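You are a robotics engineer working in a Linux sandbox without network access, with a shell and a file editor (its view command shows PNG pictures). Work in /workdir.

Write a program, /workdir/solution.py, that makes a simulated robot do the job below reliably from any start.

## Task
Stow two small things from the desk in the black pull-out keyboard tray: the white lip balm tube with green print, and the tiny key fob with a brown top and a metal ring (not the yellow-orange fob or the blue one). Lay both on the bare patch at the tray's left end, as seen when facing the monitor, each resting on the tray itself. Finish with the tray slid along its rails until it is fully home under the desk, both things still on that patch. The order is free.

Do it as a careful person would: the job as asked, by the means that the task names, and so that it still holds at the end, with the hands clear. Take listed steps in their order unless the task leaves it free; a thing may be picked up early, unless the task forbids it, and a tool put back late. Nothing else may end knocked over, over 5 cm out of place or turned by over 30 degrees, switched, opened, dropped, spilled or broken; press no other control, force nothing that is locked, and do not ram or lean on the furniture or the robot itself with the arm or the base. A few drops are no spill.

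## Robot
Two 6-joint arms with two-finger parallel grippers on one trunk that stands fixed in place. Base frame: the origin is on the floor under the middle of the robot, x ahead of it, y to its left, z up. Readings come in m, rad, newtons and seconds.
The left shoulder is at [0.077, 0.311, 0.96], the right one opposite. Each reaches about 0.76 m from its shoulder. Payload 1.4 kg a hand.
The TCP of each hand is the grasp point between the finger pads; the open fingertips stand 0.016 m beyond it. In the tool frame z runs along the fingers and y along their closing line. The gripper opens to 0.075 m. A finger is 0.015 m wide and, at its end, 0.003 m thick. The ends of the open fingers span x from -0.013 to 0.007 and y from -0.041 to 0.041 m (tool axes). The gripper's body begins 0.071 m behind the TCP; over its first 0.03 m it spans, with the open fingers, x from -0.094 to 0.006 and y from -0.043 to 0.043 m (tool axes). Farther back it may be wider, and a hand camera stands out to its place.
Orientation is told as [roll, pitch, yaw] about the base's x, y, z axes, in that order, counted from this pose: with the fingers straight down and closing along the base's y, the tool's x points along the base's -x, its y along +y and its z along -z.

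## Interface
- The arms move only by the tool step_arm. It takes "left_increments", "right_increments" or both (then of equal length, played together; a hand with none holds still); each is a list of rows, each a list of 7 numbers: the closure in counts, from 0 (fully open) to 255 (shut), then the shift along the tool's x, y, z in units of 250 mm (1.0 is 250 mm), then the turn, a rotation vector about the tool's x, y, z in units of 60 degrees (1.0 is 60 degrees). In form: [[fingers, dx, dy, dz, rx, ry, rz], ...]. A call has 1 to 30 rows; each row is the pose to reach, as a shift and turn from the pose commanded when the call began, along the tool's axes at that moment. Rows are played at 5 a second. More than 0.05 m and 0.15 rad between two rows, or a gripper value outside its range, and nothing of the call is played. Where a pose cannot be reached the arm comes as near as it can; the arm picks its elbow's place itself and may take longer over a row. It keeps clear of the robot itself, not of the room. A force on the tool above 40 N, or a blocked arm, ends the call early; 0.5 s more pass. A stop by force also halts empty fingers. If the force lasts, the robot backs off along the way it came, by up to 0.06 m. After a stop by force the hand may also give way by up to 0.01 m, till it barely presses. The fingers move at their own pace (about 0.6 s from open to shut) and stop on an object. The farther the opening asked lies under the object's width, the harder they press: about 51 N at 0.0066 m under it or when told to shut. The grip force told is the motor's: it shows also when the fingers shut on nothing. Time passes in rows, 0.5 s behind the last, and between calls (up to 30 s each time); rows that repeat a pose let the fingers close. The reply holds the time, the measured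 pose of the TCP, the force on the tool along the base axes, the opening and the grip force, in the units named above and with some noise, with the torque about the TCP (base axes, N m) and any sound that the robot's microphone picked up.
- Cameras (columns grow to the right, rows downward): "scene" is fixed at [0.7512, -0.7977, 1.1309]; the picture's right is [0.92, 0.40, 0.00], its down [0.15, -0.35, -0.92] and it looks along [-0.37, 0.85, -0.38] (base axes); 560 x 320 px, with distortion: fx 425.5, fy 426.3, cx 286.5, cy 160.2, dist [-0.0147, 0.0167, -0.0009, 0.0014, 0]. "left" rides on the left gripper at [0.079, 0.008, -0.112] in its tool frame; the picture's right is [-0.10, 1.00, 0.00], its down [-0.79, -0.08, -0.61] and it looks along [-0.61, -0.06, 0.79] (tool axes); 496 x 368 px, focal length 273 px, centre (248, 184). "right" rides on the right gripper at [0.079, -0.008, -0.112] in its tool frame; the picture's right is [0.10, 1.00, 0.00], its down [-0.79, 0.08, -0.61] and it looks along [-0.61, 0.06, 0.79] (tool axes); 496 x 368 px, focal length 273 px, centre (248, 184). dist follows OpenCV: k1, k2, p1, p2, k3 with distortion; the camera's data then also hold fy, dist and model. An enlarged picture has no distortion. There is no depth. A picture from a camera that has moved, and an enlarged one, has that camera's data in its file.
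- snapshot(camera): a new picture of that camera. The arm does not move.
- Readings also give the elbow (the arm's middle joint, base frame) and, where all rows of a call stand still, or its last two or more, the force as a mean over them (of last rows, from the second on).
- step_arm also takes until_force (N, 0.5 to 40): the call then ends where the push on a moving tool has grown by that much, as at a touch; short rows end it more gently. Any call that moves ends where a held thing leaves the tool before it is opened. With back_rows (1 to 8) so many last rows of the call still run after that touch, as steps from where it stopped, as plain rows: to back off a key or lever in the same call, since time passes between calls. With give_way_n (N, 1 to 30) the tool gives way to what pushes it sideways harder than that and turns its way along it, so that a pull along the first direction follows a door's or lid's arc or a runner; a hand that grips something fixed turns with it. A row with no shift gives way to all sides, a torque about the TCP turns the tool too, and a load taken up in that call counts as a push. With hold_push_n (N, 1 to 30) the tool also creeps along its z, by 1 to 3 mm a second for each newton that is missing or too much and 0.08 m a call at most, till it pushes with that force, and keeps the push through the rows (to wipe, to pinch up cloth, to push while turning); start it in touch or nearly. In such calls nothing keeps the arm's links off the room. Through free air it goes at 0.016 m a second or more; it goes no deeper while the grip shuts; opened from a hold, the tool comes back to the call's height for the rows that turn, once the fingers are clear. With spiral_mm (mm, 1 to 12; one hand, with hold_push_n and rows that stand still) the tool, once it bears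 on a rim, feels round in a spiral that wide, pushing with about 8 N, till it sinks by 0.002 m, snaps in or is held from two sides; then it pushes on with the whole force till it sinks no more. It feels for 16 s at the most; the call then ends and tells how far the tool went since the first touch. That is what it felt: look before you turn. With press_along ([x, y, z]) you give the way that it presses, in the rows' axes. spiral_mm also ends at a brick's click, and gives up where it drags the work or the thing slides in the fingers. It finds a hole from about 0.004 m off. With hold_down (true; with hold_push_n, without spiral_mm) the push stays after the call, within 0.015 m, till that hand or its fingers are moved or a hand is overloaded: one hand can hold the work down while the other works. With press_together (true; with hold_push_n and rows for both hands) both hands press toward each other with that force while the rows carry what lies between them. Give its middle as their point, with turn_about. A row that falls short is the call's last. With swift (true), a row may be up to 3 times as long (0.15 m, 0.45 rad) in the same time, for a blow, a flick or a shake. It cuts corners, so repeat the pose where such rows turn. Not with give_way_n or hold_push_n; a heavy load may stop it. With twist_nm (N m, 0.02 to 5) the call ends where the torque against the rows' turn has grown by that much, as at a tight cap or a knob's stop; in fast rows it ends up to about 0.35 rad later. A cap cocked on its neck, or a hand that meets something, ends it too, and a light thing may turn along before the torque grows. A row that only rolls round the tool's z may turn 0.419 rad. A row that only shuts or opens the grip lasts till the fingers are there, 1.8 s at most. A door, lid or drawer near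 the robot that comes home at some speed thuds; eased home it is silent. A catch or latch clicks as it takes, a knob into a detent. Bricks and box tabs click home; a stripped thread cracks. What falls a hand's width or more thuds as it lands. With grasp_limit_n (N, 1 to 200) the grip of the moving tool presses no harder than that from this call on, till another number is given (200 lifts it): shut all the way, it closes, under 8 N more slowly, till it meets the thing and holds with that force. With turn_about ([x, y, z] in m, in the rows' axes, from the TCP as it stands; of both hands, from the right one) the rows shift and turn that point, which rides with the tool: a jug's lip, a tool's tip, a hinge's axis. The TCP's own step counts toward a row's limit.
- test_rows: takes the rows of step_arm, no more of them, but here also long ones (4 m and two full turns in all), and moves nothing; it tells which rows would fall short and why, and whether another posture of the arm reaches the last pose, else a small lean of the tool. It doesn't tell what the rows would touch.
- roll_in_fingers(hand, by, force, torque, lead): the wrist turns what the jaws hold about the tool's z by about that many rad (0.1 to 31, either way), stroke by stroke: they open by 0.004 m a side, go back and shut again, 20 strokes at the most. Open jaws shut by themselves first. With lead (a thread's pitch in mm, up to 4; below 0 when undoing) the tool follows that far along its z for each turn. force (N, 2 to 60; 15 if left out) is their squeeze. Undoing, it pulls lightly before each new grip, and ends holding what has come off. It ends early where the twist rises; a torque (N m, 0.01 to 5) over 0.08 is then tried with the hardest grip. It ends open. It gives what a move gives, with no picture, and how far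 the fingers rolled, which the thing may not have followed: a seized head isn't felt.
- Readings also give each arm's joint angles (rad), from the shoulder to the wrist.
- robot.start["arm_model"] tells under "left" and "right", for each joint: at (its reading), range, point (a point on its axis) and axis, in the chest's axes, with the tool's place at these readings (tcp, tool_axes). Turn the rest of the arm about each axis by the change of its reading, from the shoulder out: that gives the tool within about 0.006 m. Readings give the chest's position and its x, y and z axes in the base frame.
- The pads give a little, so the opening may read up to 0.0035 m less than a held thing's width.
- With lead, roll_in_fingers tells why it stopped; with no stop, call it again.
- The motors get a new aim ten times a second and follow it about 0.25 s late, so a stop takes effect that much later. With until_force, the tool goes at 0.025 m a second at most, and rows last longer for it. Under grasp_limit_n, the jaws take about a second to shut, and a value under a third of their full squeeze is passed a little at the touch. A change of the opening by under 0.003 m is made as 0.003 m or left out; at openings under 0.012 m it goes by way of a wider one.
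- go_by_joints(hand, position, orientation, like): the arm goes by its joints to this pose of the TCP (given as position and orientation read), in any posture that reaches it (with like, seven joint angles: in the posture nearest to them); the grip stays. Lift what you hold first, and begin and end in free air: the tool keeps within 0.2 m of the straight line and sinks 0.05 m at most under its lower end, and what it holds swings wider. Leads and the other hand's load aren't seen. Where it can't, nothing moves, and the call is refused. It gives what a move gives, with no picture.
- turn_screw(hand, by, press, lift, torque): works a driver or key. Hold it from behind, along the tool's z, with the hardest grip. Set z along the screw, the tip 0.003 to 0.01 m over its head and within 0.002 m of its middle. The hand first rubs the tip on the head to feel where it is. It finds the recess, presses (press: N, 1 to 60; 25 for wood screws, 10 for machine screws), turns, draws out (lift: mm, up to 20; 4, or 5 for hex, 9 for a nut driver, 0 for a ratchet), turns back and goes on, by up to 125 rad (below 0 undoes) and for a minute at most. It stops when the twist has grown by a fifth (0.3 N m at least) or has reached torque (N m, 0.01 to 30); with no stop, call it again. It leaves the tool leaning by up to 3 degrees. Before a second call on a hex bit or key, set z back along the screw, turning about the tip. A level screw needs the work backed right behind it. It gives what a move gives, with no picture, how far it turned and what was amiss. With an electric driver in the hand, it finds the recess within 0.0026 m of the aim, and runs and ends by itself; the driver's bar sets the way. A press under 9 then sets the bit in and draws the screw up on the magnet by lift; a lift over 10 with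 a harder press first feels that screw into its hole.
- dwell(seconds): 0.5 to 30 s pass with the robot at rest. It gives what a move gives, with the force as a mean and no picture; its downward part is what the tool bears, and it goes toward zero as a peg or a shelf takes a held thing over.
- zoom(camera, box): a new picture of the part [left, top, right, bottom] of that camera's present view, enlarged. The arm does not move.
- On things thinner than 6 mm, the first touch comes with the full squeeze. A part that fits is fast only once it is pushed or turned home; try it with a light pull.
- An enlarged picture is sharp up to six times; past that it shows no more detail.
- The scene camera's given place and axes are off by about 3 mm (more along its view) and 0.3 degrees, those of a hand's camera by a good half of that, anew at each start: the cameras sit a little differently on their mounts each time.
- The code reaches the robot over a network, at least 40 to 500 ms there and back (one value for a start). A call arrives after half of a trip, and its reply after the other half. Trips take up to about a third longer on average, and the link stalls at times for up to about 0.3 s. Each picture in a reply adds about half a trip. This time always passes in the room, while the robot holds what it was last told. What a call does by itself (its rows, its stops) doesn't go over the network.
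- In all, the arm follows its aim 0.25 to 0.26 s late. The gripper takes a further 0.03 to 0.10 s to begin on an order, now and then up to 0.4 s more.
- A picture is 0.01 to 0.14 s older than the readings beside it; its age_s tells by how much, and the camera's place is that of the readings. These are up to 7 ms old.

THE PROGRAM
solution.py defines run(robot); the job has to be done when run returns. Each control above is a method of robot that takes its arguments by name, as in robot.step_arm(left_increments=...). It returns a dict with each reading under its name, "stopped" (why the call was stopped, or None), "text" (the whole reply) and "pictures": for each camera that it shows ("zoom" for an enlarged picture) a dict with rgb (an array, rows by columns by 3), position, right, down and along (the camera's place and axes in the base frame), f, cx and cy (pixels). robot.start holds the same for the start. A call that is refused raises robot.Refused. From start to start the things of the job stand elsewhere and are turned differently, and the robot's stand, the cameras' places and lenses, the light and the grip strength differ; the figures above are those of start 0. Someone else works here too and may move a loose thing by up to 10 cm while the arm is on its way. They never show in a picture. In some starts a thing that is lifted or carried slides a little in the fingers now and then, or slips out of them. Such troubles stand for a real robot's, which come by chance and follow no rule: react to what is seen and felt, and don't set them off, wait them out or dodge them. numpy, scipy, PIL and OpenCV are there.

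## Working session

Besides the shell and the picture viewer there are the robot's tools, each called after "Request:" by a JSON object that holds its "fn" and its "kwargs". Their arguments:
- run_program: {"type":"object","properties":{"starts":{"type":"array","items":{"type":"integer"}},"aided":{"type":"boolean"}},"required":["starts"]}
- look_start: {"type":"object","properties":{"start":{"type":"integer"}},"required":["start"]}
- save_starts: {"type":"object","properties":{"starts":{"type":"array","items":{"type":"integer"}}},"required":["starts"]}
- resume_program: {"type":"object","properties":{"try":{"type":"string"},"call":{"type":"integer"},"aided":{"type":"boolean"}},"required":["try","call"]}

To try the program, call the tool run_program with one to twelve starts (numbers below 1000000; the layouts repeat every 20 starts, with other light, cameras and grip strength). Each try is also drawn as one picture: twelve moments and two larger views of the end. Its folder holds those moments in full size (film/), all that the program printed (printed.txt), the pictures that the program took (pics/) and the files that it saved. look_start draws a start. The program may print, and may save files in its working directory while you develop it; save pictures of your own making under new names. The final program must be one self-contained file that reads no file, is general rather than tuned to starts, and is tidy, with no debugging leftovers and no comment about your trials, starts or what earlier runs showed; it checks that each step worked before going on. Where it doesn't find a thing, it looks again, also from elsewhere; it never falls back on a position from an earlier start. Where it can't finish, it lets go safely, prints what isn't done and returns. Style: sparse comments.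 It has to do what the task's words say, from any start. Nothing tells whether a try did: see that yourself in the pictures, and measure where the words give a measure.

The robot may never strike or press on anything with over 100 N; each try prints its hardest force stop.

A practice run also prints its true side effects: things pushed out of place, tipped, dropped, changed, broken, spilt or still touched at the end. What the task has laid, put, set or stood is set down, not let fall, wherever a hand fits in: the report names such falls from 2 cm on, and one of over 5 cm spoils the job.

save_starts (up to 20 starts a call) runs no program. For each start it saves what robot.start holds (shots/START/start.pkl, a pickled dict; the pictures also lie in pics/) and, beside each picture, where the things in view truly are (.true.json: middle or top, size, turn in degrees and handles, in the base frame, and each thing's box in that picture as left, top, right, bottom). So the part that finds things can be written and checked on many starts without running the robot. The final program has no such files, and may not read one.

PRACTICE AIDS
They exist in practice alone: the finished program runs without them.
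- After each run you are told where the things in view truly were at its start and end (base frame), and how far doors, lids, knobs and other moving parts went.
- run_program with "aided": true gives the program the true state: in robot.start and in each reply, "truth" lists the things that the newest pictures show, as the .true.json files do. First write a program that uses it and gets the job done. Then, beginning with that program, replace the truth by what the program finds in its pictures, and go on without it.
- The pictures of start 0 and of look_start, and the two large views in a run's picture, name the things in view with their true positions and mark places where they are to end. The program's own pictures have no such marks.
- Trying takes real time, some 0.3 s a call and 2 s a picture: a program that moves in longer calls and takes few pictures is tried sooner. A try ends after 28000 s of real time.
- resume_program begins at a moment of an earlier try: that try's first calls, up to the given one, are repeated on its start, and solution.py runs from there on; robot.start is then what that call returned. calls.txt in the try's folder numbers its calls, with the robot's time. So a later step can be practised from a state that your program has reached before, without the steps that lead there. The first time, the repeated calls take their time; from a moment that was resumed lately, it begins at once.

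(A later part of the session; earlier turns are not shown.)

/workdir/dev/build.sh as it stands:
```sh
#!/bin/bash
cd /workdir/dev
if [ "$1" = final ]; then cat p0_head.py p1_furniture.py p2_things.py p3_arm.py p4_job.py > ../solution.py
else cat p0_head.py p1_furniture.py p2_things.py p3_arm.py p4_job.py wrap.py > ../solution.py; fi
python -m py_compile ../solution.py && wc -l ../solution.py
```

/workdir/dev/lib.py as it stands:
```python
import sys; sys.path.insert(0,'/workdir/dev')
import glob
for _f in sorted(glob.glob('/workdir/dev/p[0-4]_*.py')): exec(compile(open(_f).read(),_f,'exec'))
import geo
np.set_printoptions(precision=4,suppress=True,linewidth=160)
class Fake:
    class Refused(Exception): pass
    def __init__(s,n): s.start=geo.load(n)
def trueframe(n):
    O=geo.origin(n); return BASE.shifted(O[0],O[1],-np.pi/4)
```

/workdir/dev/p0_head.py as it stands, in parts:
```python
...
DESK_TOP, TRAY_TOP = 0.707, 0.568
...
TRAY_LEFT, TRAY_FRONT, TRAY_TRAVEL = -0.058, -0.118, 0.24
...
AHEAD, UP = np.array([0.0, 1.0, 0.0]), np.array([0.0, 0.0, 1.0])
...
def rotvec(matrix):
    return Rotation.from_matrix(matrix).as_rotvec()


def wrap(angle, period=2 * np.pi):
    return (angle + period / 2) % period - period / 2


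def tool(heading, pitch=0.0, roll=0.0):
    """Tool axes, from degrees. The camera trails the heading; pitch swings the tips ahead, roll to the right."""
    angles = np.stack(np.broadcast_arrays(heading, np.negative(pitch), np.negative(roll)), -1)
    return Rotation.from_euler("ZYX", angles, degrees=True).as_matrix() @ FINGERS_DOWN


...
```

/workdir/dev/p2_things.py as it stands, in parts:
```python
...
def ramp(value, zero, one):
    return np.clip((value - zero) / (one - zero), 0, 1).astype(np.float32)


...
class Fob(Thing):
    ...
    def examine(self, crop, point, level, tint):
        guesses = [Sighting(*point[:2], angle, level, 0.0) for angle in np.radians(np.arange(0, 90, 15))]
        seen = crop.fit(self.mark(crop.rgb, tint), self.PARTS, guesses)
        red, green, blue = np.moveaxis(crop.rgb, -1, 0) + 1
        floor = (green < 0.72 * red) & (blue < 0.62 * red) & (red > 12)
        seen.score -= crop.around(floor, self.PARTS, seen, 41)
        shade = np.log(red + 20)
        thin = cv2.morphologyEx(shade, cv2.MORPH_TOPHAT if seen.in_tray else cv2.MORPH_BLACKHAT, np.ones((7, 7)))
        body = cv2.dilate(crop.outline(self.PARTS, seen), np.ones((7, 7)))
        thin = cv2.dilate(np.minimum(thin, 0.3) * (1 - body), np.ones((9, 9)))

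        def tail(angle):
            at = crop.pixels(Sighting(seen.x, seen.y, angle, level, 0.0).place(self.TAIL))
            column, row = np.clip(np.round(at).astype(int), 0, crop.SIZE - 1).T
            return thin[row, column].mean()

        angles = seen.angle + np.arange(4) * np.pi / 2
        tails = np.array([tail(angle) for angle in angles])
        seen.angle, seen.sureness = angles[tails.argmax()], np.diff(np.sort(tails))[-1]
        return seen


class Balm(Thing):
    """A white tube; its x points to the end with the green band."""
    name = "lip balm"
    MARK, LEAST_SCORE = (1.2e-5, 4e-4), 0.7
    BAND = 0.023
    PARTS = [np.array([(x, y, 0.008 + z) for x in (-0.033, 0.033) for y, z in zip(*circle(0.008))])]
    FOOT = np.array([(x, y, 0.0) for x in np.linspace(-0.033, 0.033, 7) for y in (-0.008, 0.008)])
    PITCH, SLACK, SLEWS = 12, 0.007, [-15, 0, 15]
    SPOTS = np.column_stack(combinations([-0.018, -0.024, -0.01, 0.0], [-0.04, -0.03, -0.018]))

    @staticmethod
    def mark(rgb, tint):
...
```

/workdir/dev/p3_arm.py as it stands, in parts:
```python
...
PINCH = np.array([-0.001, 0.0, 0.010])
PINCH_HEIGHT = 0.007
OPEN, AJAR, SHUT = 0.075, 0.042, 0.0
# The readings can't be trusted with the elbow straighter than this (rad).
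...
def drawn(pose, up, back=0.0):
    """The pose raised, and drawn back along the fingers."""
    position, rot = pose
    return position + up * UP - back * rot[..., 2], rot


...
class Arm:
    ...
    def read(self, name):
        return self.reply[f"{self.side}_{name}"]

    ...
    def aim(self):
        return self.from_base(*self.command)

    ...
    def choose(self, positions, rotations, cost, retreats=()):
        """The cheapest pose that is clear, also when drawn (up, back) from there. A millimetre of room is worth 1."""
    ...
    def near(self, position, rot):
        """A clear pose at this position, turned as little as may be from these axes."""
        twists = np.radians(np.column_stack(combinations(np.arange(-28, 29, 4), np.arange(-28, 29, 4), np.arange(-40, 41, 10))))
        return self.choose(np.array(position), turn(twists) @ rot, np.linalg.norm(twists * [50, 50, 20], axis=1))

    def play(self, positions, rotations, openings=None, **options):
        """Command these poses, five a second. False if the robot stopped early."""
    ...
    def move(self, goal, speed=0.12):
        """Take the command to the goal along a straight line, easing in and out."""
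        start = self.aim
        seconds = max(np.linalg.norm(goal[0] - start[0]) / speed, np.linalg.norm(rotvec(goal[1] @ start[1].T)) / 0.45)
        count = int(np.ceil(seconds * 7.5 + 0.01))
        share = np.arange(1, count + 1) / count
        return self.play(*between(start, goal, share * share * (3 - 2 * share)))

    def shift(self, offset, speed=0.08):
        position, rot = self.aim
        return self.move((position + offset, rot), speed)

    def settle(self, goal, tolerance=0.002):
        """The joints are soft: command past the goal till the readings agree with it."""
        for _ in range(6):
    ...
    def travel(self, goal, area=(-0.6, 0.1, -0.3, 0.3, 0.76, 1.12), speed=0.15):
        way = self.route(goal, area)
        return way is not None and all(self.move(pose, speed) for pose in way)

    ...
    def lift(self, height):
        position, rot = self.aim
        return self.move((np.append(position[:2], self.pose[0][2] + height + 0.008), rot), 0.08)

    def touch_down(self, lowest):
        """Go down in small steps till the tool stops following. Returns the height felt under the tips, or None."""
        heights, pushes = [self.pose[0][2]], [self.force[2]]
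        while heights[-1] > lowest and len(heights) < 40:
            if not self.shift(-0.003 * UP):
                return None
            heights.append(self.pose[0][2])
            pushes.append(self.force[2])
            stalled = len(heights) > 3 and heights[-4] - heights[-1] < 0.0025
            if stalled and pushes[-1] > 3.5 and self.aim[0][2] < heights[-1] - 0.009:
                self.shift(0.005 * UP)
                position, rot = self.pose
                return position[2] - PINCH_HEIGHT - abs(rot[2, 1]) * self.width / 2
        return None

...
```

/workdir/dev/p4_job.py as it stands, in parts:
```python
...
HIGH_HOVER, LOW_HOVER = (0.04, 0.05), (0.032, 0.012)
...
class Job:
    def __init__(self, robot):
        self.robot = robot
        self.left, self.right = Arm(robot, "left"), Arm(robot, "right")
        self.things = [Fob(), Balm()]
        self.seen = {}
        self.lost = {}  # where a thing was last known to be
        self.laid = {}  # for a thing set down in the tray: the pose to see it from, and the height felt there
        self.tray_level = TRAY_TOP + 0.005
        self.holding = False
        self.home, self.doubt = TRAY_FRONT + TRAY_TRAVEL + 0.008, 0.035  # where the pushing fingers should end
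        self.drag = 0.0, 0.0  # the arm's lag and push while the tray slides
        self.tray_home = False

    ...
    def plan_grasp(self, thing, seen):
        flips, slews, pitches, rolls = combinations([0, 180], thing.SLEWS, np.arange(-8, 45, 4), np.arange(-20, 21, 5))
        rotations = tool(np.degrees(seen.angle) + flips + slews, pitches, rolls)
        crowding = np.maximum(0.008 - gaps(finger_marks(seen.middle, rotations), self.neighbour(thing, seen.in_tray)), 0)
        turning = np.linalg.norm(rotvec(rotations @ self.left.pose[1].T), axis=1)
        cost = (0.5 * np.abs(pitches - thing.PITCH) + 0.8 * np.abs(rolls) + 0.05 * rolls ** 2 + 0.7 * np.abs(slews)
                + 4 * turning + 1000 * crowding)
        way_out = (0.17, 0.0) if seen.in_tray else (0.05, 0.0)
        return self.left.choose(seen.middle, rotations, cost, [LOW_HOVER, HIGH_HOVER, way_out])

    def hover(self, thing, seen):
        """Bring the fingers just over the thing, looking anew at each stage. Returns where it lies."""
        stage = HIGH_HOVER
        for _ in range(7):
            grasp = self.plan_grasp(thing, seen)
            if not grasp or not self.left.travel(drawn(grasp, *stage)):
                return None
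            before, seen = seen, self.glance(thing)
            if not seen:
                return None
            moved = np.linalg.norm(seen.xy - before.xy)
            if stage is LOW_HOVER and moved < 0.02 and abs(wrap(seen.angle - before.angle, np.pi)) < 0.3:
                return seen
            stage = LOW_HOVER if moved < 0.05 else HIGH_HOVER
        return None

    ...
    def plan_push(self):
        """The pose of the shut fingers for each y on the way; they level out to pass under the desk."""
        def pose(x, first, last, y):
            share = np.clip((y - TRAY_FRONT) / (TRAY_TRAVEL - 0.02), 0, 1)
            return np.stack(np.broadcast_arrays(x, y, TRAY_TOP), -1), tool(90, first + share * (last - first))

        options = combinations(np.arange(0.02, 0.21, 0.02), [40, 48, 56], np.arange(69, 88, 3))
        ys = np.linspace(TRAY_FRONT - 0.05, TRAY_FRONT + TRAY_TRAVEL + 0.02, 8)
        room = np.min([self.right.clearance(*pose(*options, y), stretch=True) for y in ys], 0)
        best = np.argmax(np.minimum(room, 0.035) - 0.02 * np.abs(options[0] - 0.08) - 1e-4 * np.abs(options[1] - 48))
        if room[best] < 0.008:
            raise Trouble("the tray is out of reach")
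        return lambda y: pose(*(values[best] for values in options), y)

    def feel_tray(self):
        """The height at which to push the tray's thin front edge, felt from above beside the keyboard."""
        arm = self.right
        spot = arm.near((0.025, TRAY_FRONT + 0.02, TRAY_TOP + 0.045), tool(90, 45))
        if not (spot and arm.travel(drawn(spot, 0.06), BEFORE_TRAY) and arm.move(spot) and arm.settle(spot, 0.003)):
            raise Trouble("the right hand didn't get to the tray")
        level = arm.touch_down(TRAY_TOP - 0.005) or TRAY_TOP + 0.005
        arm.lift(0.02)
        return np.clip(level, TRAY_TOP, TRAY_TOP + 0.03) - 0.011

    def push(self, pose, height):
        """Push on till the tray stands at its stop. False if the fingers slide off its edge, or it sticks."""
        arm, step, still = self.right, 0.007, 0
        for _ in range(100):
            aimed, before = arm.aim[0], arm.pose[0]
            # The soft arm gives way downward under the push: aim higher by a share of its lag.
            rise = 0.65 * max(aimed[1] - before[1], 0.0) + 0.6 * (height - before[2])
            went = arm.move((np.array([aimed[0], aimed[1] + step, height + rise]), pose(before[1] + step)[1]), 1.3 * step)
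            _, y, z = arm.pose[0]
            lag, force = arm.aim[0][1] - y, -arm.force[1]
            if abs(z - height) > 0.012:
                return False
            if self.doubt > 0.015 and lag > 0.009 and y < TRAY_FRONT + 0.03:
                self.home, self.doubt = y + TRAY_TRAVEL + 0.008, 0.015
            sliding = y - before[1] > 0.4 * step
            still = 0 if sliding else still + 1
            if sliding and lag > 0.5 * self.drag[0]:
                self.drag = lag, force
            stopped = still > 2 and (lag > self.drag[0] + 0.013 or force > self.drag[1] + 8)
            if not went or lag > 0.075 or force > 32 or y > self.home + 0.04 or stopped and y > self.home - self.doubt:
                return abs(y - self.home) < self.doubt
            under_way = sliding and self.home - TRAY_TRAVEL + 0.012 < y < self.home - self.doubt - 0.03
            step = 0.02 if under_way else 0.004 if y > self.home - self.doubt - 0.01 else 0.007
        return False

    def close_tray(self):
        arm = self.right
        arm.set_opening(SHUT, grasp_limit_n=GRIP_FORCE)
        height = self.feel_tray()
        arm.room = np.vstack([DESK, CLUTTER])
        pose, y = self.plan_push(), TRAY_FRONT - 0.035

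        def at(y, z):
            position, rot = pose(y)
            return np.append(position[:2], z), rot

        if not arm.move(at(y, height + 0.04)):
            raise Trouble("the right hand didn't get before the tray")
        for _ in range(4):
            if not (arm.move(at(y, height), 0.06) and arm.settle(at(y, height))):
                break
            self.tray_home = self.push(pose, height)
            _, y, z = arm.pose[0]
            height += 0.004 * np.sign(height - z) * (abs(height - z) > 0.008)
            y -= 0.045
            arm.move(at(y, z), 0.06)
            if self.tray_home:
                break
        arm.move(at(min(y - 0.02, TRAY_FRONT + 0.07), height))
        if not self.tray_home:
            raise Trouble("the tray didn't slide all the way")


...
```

View /workdir/v/m.png

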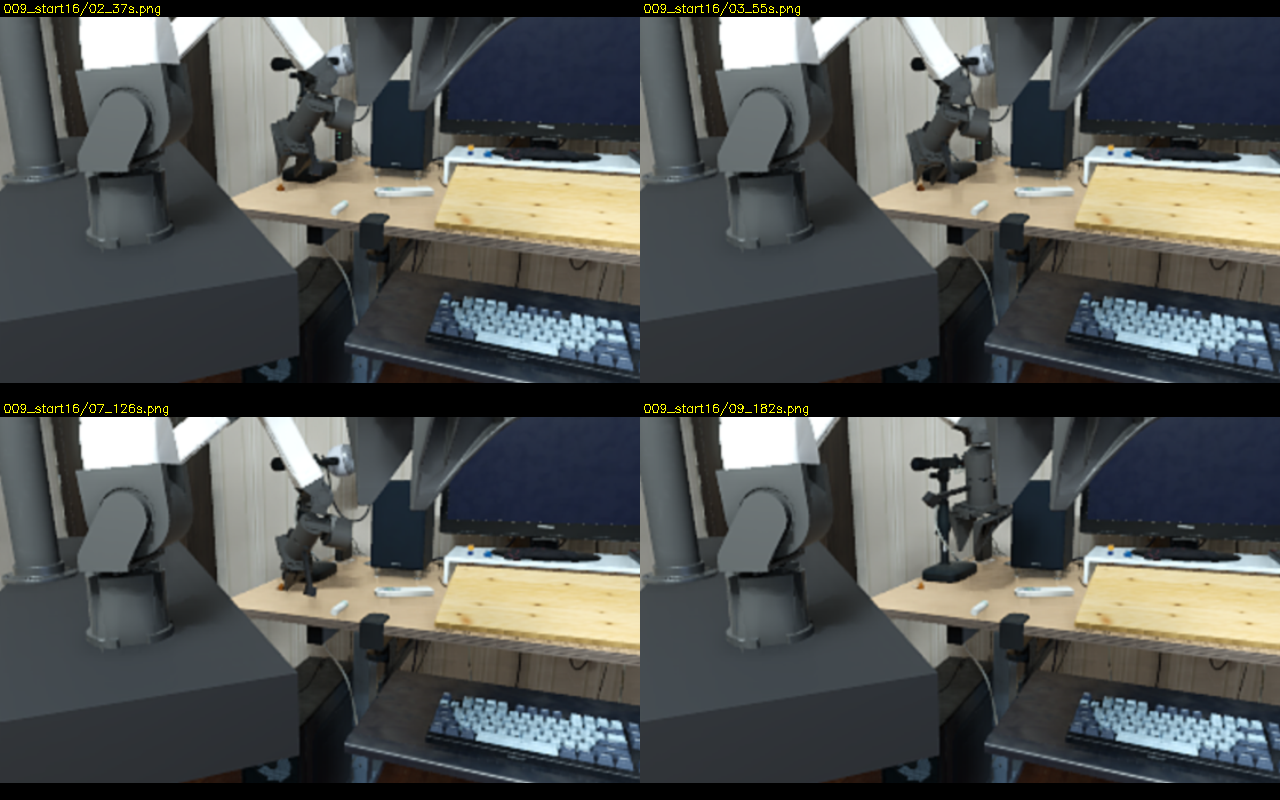

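```bash
cd /workdir; grep -h -B1 "set_opening(0.0) .*w0.0[01][0-9]" runs/00[679]*/trace.txt runs/006*/printed.txt | grep -v "^--" | sed -E 's/d\[[^]]*\] F\[[^]]*\]//; s/\(key fob, S\([^)]*\)\)//; s/\(lip balm, S\([^)]*\)\)/ balm/' | cut -c1-210
```

```text
[29 t40.8] straddle -> S(-0.3610 0.1667 17 lv0.7092 sc0.64) |fob [-0.3626  0.1693  0.72  ] yaw 12 tilt 3 |balm [-0.1721  0.1496  0.715 ] yaw 92 tilt 90
[30 t43.4] set_opening(0.0) -> True @[-0.3608  0.1612  0.7157](16,20,1)  w0.0144 |fob [-0.3612  0.1637  0.72  ] yaw 14 tilt 3 |balm [-0.1721  0.1496  0.715 ] yaw 92 tilt 90
[17 t25.4] straddle -> S(-0.3127 0.2353 -118 lv0.7093 sc0.93) |fob [-0.3107  0.2403  0.72  ] yaw -116 tilt 3 |balm [-0.1701  0.1453  0.715 ] yaw 91 tilt 90
[18 t28.5] set_opening(0.0) -> True @[-0.3108  0.2382  0.7161](67,20,0)  w0.0143 |fob [-0.3085  0.2396  0.72  ] yaw -113 tilt 3 |balm [-0.1701  0.1453  0.715 ] yaw 91 tilt 90
[46 t66.3] straddle balm -> S(-0.1679 0.1433 91 lv0.7082 sc0.99) |fob [0.0183 0.0162 0.581 ] yaw -179 tilt 3 |balm [-0.1701  0.1453  0.715 ] yaw 91 tilt 90
[47 t69.2] set_opening(0.0) -> True @[-0.164   0.1458  0.7149](91,12,1)  w0.0154 |fob [0.0183 0.0162 0.581 ] yaw -179 tilt 3 |balm [-0.1643  0.1466  0.715 ] yaw 92 tilt 90
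[19 t35.4] straddle -> S(-0.3149 0.2790 -152 lv0.7056 sc0.88) |fob [-0.3095  0.2765  0.72  ] yaw -156 tilt 3 |balm [-0.1717  0.15    0.715 ] yaw 90 tilt 90
[20 t39.2] set_opening(0.0) -> True @[-0.3144  0.2842  0.7125](25,-8,-1)  w0.0145 |fob [-0.3117  0.2829  0.72  ] yaw -159 tilt 3 |balm [-0.1717  0.15    0.715 ] yaw 90 tilt 90
[56 t102.8] straddle balm -> S(-0.1696 0.1521 93 lv0.7087 sc0.96) |fob [0.0023 0.0283 0.581 ] yaw 155 tilt 3 |balm [-0.1717  0.15    0.715 ] yaw 90 tilt 90
[57 t106.5] set_opening(0.0) -> True @[-0.1621  0.1563  0.7149](94,12,1)  w0.0155 |fob [0.0023 0.0283 0.581 ] yaw 155 tilt 3 |balm [-0.1646  0.15    0.715 ] yaw 90 tilt 90
[29 t41.9] straddle -> S(-0.3517 0.1888 -96 lv0.7099 sc0.89) |fob [-0.356   0.1926  0.72  ] yaw -96 tilt 3 |balm [-0.1736  0.1496  0.715 ] yaw 91 tilt 90
[30 t44.9] set_opening(0.0) -> True @[-0.3465  0.1924  0.7168](89,21,1)  w0.0143 |fob [-0.3496  0.1932  0.72  ] yaw -93 tilt 4 |balm [-0.1736  0.1496  0.715 ] yaw 91 tilt 90
[22 t38.4] straddle -> S(-0.2076 0.2700 122 lv0.7103 sc0.85) |fob [-0.2079  0.2695  0.72  ] yaw 31 tilt 3 |balm [-0.1691  0.1453  0.715 ] yaw 90 tilt 90
[23 t42.5] set_opening(0.0) -> True @[-0.2025  0.276   0.7171](32,21,-0)  w0.014 |fob [-0.2107  0.2737  0.72  ] yaw 33 tilt 3 |balm [-0.1691  0.1453  0.715 ] yaw 90 tilt 90
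[52 t92.0] straddle balm -> S(-0.1670 0.1447 90 lv0.7092 sc0.96) |fob [-0.003  -0.0011  0.581 ] yaw 11 tilt 3 |balm [-0.1691  0.1453  0.715 ] yaw 90 tilt 90
[53 t95.7] set_opening(0.0) -> True @[-0.1578  0.1489  0.7155](91,12,2)  w0.015 |fob [-0.003  -0.0011  0.581 ] yaw 11 tilt 3 |balm [-0.1605  0.1455  0.715 ] yaw 92 tilt 90
[74 t139.2] travel([-0.3   0.05  0.88](70,10,-0)) -> True @[-0.299   0.0487  0.8811](70,10,0)  w0.042 cpu1.2
[75 t145.1] set_opening(0.0) -> True @[ 0.1319 -0.3025  0.97  ](45,-0,0)  w0.0003 |fob [-0.003  -0.0011  0.581 ] yaw 11 tilt 3 |balm [-0.0276 -0.0344  0.576 ] yaw 90 tilt 90
[21 t35.0] straddle -> S(-0.3158 0.2425 -46 lv0.7074 sc0.93) |fob [-0.3164  0.2458  0.72  ] yaw -50 tilt 3 |balm [-0.1668  0.1395  0.715 ] yaw 92 tilt 90
[22 t38.4] set_opening(0.0) -> True @[-0.3215  0.2381  0.7139](131,20,-1)  w0.0144 |fob [-0.3213  0.2408  0.72  ] yaw -47 tilt 3 |balm [-0.1668  0.1395  0.715 ] yaw 92 tilt 90
[52 t87.6] straddle balm -> S(-0.1647 0.1377 89 lv0.7067 sc0.99) |fob [0.0207 0.0168 0.581 ] yaw -170 tilt 3 |balm [-0.1668  0.1395  0.715 ] yaw 92 tilt 90
[53 t90.8] set_opening(0.0) -> True @[-0.1708  0.1391  0.7131](90,12,-1)  w0.0155 |fob [0.0207 0.0168 0.581 ] yaw -170 tilt 3 |balm [-0.172  0.139  0.715] yaw 90 tilt 90
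[75 t133.4] travel([-0.3   0.05  0.88](70,10,-0)) -> True @[-0.298   0.0514  0.8798](70,10,-0)  w0.0424
[76 t139.1] set_opening(0.0) -> True @[ 0.0877 -0.4069  0.9697](46,-0,0)  w0.0006 |fob [0.0207 0.0168 0.581 ] yaw -170 tilt 3 |balm [-0.0262 -0.0366  0.576 ] yaw 90 tilt 90
[32 t42.8] straddle -> S(-0.2403 0.1567 137 lv0.7139 sc0.80) |fob [-0.2491  0.1603  0.72  ] yaw 144 tilt 3 |balm [-0.1917  0.1642  0.715 ] yaw 92 tilt 90
[33 t46.0] set_opening(0.0) -> True @[-0.2316  0.1616  0.7203](-41,21,-2)  w0.0146 |fob [-0.2407  0.1674  0.72  ] yaw 142 tilt 4 |balm [-0.1917  0.1642  0.715 ] yaw 92 tilt 90
[37 t40.4] straddle -> S(-0.3178 0.2296 -114 lv0.7095 sc0.89 su0.15) |fob [-0.3157  0.2353  0.72  ] yaw -116 tilt 3 |balm [-0.1751  0.1403  0.715 ] yaw 91 tilt 90
[38 t43.5] set_opening(0.0) -> True @[-0.3168  0.2317  0.7165](66,25,0)  w0.0143 |fob [-0.3142  0.2353  0.72  ] yaw -114 tilt 3 |balm [-0.1751  0.1403  0.715 ] yaw 91 tilt 90
[76 t89.0] straddle balm -> S(-0.1725 0.1383 91 lv0.7083 sc0.99 su1.00) |fob [0.0238 0.0205 0.581 ] yaw -176 tilt 3 |balm [-0.1751  0.1403  0.715 ] yaw 91 tilt 90
[77 t91.8] set_opening(0.0) -> True @[-0.1677  0.1405  0.7148](91,12,1)  w0.015 |fob [0.0238 0.0205 0.581 ] yaw -176 tilt 3 |balm [-0.1678  0.1406  0.715 ] yaw 92 tilt 90
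[24 t39.6] straddle -> S(-0.3158 0.2747 -156 lv0.7051 sc0.93 su0.20) |fob [-0.3123  0.2714  0.72  ] yaw -156 tilt 3 |balm [-0.1744  0.1449  0.715 ] yaw 90 tilt 90
[25 t43.6] set_opening(0.0) -> True @[-0.3168  0.2759  0.7143](26,-4,-10)  w0.0152 |fob [-0.3137  0.2742  0.72  ] yaw -158 tilt 3 |balm [-0.1744  0.1449  0.715 ] yaw 90 tilt 90
[88 t142.9] straddle balm -> S(-0.1719 0.1468 93 lv0.7084 sc0.97 su1.00) |fob [0.0165 0.0274 0.581 ] yaw 154 tilt 3 |balm [-0.1744  0.1449  0.715 ] yaw 90 tilt 90
[89 t146.6] set_opening(0.0) -> True @[-0.1654  0.1503  0.715 ](94,12,1)  w0.0155 |fob [0.0165 0.0274 0.581 ] yaw 154 tilt 3 |balm [-0.1686  0.1447  0.715 ] yaw 91 tilt 90
[37 t46.2] straddle -> S(-0.3566 0.1843 -96 lv0.7083 sc0.85 su0.15) |fob [-0.3599  0.1865  0.72  ] yaw -96 tilt 3 |balm [-0.1775  0.1435  0.715 ] yaw 91 tilt 90
[38 t49.4] set_opening(0.0) -> True @[-0.3523  0.1866  0.7151](88,16,1)  w0.0146 |fob [-0.355   0.1872  0.72  ] yaw -93 tilt 3 |balm [-0.1775  0.1435  0.715 ] yaw 91 tilt 90
[80 t112.3] straddle balm -> S(-0.1708 0.1417 91 lv0.7098 sc0.97 su1.00) |fob [0.0205 0.0102 0.581 ] yaw 167 tilt 3 |balm [-0.1775  0.1435  0.715 ] yaw 91 tilt 90
[81 t115.3] set_opening(0.0) -> True @[-0.1657  0.1468  0.7164](92,12,1)  w0.0154 |fob [0.0205 0.0102 0.581 ] yaw 167 tilt 3 |balm [-0.1711  0.1438  0.715 ] yaw 91 tilt 90
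[107 t157.5] travel([-0.27  0.02  0.88](70,10,-0)) -> True @[-0.2662  0.0206  0.8806](70,10,0)  w0.0418 cpu1.2
[108 t162.9] set_opening(0.0) -> True @[ 0.0796 -0.3134  0.9713](45,-0,0)  w0.0003 |fob [0.0205 0.0102 0.581 ] yaw 167 tilt 3 |balm [-0.0235 -0.0281  0.576 ] yaw 96 tilt 89
[39 t52.6] straddle -> S(-0.2110 0.2645 30 lv0.7098 sc0.79 su0.12) |fob [-0.212   0.2646  0.72  ] yaw 31 tilt 3 |balm [-0.1733  0.1404  0.715 ] yaw 90 tilt 90
[40 t56.6] set_opening(0.0) -> True @[-0.2091  0.2679  0.7172](30,21,-1)  w0.0145 |fob [-0.2141  0.2681  0.72  ] yaw 31 tilt 3 |balm [-0.1733  0.1404  0.715 ] yaw 90 tilt 90
[78 t112.3] straddle balm -> S(-0.1714 0.1407 90 lv0.7094 sc0.97 su1.00) |fob [-0.008   0.0328  0.581 ] yaw 3 tilt 3 |balm [-0.1733  0.1404  0.715 ] yaw 90 tilt 90
[79 t115.8] set_opening(0.0) -> True @[-0.1675  0.1443  0.7158](90,12,1)  w0.015 |fob [-0.008   0.0328  0.581 ] yaw 3 tilt 3 |balm [-0.1697  0.1411  0.715 ] yaw 90 tilt 90
[38 t48.0] straddle -> S(-0.2356 0.1489 138 lv0.7137 sc0.82 su0.19) |fob [-0.245   0.1528  0.72  ] yaw 144 tilt 3 |balm [-0.1876  0.1567  0.715 ] yaw 92 tilt 90
[39 t51.2] set_opening(0.0) -> True @[-0.2268  0.1518  0.7206](-41,21,-2)  w0.0146 |fob [-0.2373  0.1592  0.72  ] yaw 141 tilt 3 |balm [-0.1876  0.1567  0.715 ] yaw 92 tilt 90
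[71 t97.9] straddle balm -> S(-0.1771 0.1465 89 lv0.7121 sc0.99 su1.00) |fob [0.0063 0.0433 0.581 ] yaw -179 tilt 3 |balm [-0.1876  0.1567  0.715 ] yaw 92 tilt 90
[72 t101.0] set_opening(0.0) -> True @[-0.1716  0.1502  0.7188](89,12,0)  w0.0154 |fob [0.0063 0.0433 0.581 ] yaw -179 tilt 3 |balm [-0.1821  0.157   0.715 ] yaw 91 tilt 90
[24 t46.7] straddle -> S(-0.2424 0.2640 -111 lv0.7060 sc0.91) |fob [-0.2396  0.2645  0.72  ] yaw -103 tilt 3 |balm [-0.1607  0.1366  0.715 ] yaw 93 tilt 90
[25 t50.8] set_opening(0.0) -> True @[-0.2414  0.2669  0.713 ](78,21,0)  w0.0142 |fob [-0.241   0.2645  0.72  ] yaw -102 tilt 3 |balm [-0.1607  0.1366  0.715 ] yaw 93 tilt 90
[56 t104.5] straddle balm -> S(-0.1620 0.1397 91 lv0.7073 sc0.97) |fob [ 0.0207 -0.0112  0.581 ] yaw 179 tilt 3 |balm [-0.1607  0.1366  0.715 ] yaw 93 tilt 90
[57 t110.0] set_opening(0.0) -> True @[-0.1685  0.1445  0.7135](91,12,-1)  w0.015 |fob [ 0.0207 -0.0112  0.581 ] yaw 179 tilt 3 |balm [-0.1679  0.1354  0.715 ] yaw 92 tilt 90
```

```bash
cd /workdir/dev; python - <<'E'
def edit(fn,pairs):
    s=open(fn).read()
    for a,b in pairs:
        assert s.count(a)==1,(fn,a,s.count(a))
        s=s.replace(a,b)
    open(fn,'w').write(s)
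edit('p2_things.py',[
("(1.2e-5, 4e-4), 0.7","(1.2e-5, 4e-4), 0.62"),
("""        seen.angle, seen.sureness = angles[tails.argmax()], np.diff(np.sort(tails))[-1]
""","""        sight = crop.view.position - point
        steep = ramp(sight[2] / np.linalg.norm(sight), 0.3, 0.5)
        seen.angle, seen.sureness = angles[tails.argmax()], steep * np.diff(np.sort(tails))[-1]
"""),
])
edit('p3_arm.py',[
("""PINCH_HEIGHT = 0.007
""","""PINCH_HEIGHT = 0.008
TIP_CORNERS = np.array([(-0.004, 0.0, 0.006), (0.007, 0.0, 0.006)])
"""),
("""                self.shift(0.005 * UP)
                position, rot = self.pose
                return position[2] - PINCH_HEIGHT - abs(rot[2, 1]) * self.width / 2
""","""                self.shift((heights[-1] + 0.001 - self.aim[0][2]) * UP)
                position, rot = self.pose
                return position[2] + (TIP_CORNERS @ rot[2]).min() - abs(rot[2, 1]) * self.width / 2
"""),
("""        position, rot = self.aim
        openings = np.append(np.linspace(min(self.width, OPEN), opening, rows)[1:], opening)
        self.opening = opening
        return self.play(np.tile(position, (rows, 1)), np.tile(rot, (rows, 1, 1)), openings, **options)
""","""        \"\"\"A tilted hand rises as it opens, so that its lower finger keeps its height.\"\"\"
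        position, rot = self.aim
        openings = np.append(np.linspace(min(self.width, OPEN), opening, rows)[1:], opening)
        rises = np.maximum(openings - self.width, 0) * abs(rot[2, 1]) * 0.7
        self.opening = opening
        return self.play(position + np.outer(rises, UP), np.tile(rot, (rows, 1, 1)), openings, **options)
"""),
])
s=open('p4_job.py').read()
a=s.index("    def push(self, pose, height):"); b=s.index("    def close_tray(self):")
s=s[:a]+'''    def push(self, pose, height):
        """Push on till the tray stands at its stop. False if the fingers slide off its edge, or it sticks."""
        arm, step, still = self.right, 0.007, 0
        for _ in range(100):
            aimed, before = arm.aim[0], arm.pose[0]
            # The soft arm gives way downward under the push: aim higher by a share of its lag.
            rise = np.interp(aimed[1] - before[1], [0.0, 0.025, 0.125], [0.0, 0.017, 0.045]) + height - before[2]
            went = arm.move((np.array([aimed[0], aimed[1] + step, height + rise]), pose(before[1] + step)[1]), 1.3 * step)
            _, y, z = arm.pose[0]
            lag, force = arm.aim[0][1] - y, -arm.force[1]
            if abs(z - height) > 0.012 or lag > 0.12 or y > self.home + 0.05:
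                return False
            if self.doubt > 0.015 and lag > 0.009 and y < TRAY_FRONT + 0.03:
                self.home, self.doubt = y + TRAY_TRAVEL + 0.005, 0.015
            still = 0 if y - before[1] > 0.4 * step else still + 1
            under_way = not still and y > self.home - TRAY_TRAVEL + 0.012
            if under_way and force > np.median(self.drags[-7:]) - 5:
                self.drags.append(force)
            at_stop = still and force > np.median(self.drags[-7:]) + max(9.5 - 1.5 * still, 4)
            short = self.home - self.doubt - y
            if not went or force > 32 or at_stop and short < 0:
                return short < 0
            step = 0.02 if under_way and short > 0.025 else 0.007 if short > 0.008 else 0.004
        return False

'''+s[b:]
open('p4_job.py','w').write(s)
edit('p4_job.py',[
("        self.drag = 0.0, 0.0  # the arm's lag and push while the tray slides\n","        self.drags = [0.0]  # the forces at which the tray has slid\n"),
("TRAY_FRONT + TRAY_TRAVEL + 0.008, 0.035","TRAY_FRONT + TRAY_TRAVEL - 0.005, 0.035"),
("""        level = arm.touch_down(TRAY_TOP - 0.005) or TRAY_TOP + 0.005
        arm.lift(0.02)
        return np.clip(level, TRAY_TOP, TRAY_TOP + 0.03) - 0.011
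""","""        level = arm.touch_down(TRAY_TOP - 0.012) or TRAY_TOP
        arm.lift(0.02)
        return level - 0.007
"""),
("[40, 48, 56], np.arange(69, 88, 3))","np.arange(40, 65, 4), np.arange(69, 88, 3))"),
("- 1e-4 * np.abs(options[1] - 48))","+ 1e-4 * options[1])"),
("""        turning = np.linalg.norm(rotvec(rotations @ self.left.pose[1].T), axis=1)
        cost = (0.5 * np.abs(pitches - thing.PITCH) + 0.8 * np.abs(rolls) + 0.05 * rolls ** 2 + 0.7 * np.abs(slews)
                + 4 * turning + 1000 * crowding)
        way_out = (0.17, 0.0) if seen.in_tray else (0.05, 0.0)
        return self.left.choose(seen.middle, rotations, cost, [LOW_HOVER, HIGH_HOVER, way_out])
""","""        turning = np.linalg.norm(rotvec(rotations @ self.left.pose[1].T), axis=1)
        grazing = 0.1 * np.maximum(pitches - 24, 0) ** 2  # a low camera judges distance badly
        cost = (0.5 * np.abs(pitches - thing.PITCH) + grazing + 0.8 * np.abs(rolls) + 0.05 * rolls ** 2
                + 0.7 * np.abs(slews) + 3 * turning + 3 * np.abs(wrap(np.radians(headings - 55))) + 1000 * crowding)
        way_out = (0.17, 0.0) if seen.in_tray else (0.05, 0.0)
        return self.left.choose(seen.middle, rotations, cost, [LOW_HOVER, way_out])
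"""),
("""        rotations = tool(np.degrees(seen.angle) + flips + slews, pitches, rolls)
""","""        headings = np.degrees(seen.angle) + flips + slews
        rotations = tool(headings, pitches, rolls)
"""),
("""            if not grasp or not self.left.travel(drawn(grasp, *stage)):
                return None
""","""            pose = grasp and (drawn(grasp, *stage) if stage is LOW_HOVER else self.left.near(*drawn(grasp, *stage)))
            if not pose or not self.left.travel(pose):
                return None
"""),
])
E
./build.sh; python /tmp/t.py 16 12 11 1 3 17 0 2 | cut -c1-330
```

```text
1120 ../solution.py
16 base [-0.55 -0.06] | [-0.37  0.25](-18,-8,-10) c0.027 -> [-0.014  0.017](-20,16,-12) b0.85 tilt24 yaw160 c0.021 g12.710 m0.023 w1 2.2s| [-0.17  0.14](90,12,-0) c0.036 -> [-0.024 -0.04 ](90,12,8) b0.92 tilt8 yaw88 c0.032 g0.015 m0.017 w1 0.6s | feel (90,45,-0) push 0.04 (90,56,0) (90,81,0) b0.89 far-1.000
12 base [-0.5   0.04] | [-0.3   0.28](2,-8,-0) c0.022 -> [-0.002  0.016](-20,8,-12) b0.87 tilt20 yaw158 c0.025 g12.700 m0.035 w1 1.8s| [-0.17  0.14](90,12,-0) c0.036 -> [-0.024 -0.04 ](90,12,-0) b0.99 tilt0 yaw90 c0.036 g0.019 m0.017 w1 0.7s | feel (100,45,-0) push 0.2 (90,60,-0) (90,87,-0) b1.02 far-0.010
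11 base [-0.5  -0.06] | [-0.31  0.26](24,-8,-5) c0.030 -> [-0.002  0.017](-20,8,-12) b0.94 tilt17 yaw159 c0.025 g12.701 m0.035 w1 1.6s| [-0.17  0.14](90,12,-0) c0.036 -> [-0.024 -0.04 ](90,12,-0) b1.09 tilt0 yaw90 c0.036 g0.019 m0.017 w1 0.9s | feel (90,45,-0) push 0.04 (90,48,-0) (90,84,-0) b0.96 far-1.000
1 base [-0.55 -0.06] | [-0.31  0.23](64,24,-5) c0.031 -> [0.017 0.009](0,32,-8) b1.04 tilt8 yaw-179 c0.027 g12.698 m0.027 w1 1.5s| [-0.17  0.14](90,12,-0) c0.036 -> [-0.024 -0.04 ](90,12,8) b0.92 tilt8 yaw88 c0.032 g0.023 m0.017 w1 0.6s | feel (90,45,-0) push 0.04 (90,56,0) (90,81,0) b0.89 far-1.000
3 base [-0.55 -0.06] | [-0.32  0.24](130,28,-0) c0.032 -> [0.018 0.01 ](0,32,-8) b1.03 tilt8 yaw-176 c0.027 g12.697 m0.026 w1 1.6s| [-0.17  0.14](90,12,-0) c0.036 -> [-0.024 -0.04 ](90,12,8) b0.92 tilt8 yaw88 c0.032 g0.023 m0.017 w1 0.8s | feel (90,45,-0) push 0.04 (90,56,0) (90,81,0) b0.89 far-1.000
17 base [-0.6  -0.01] | [-0.3   0.25](50,28,-5) c0.030 -> [-0.015  0.017](10,36,-12) b0.88 tilt10 yaw13 c0.024 g12.713 m0.027 w1 2.7s| [-0.17  0.14](90,12,-0) c0.036 -> [-0.024 -0.04 ](90,12,20) b0.87 tilt20 yaw86 c0.025 g0.016 m0.017 w1 0.8s | feel (90,45,-0) push 0.06 (90,64,-0) (90,84,-0) b0.96 far-0.015
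0 base [-0.6  -0.01] | [-0.36  0.15](12,20,-0) c0.035 -> [-0.015  0.016](10,36,-12) b0.88 tilt19 yaw14 c0.024 g12.713 m0.027 w1 3.6s| [-0.17  0.14](90,12,-0) c0.036 -> [-0.024 -0.04 ](90,12,20) b0.87 tilt20 yaw86 c0.025 g0.016 m0.017 w1 0.8s | feel (90,45,-0) push 0.06 (90,64,-0) (90,84,-0) b0.96 far-0.015
2 base [-0.5   0.04] | [-0.21  0.26](31,20,-0) c0.035 -> [-0.014  0.02 ](0,16,-12) b1.15 tilt12 yaw4 c0.023 g12.712 m0.030 w1 2.8s| [-0.17  0.14](90,12,-0) c0.036 -> [-0.024 -0.04 ](90,12,-0) b0.99 tilt0 yaw90 c0.036 g0.019 m0.017 w1 0.8s | feel (100,45,-0) push 0.2 (90,60,-0) (90,87,-0) b1.02 far-0.010
```

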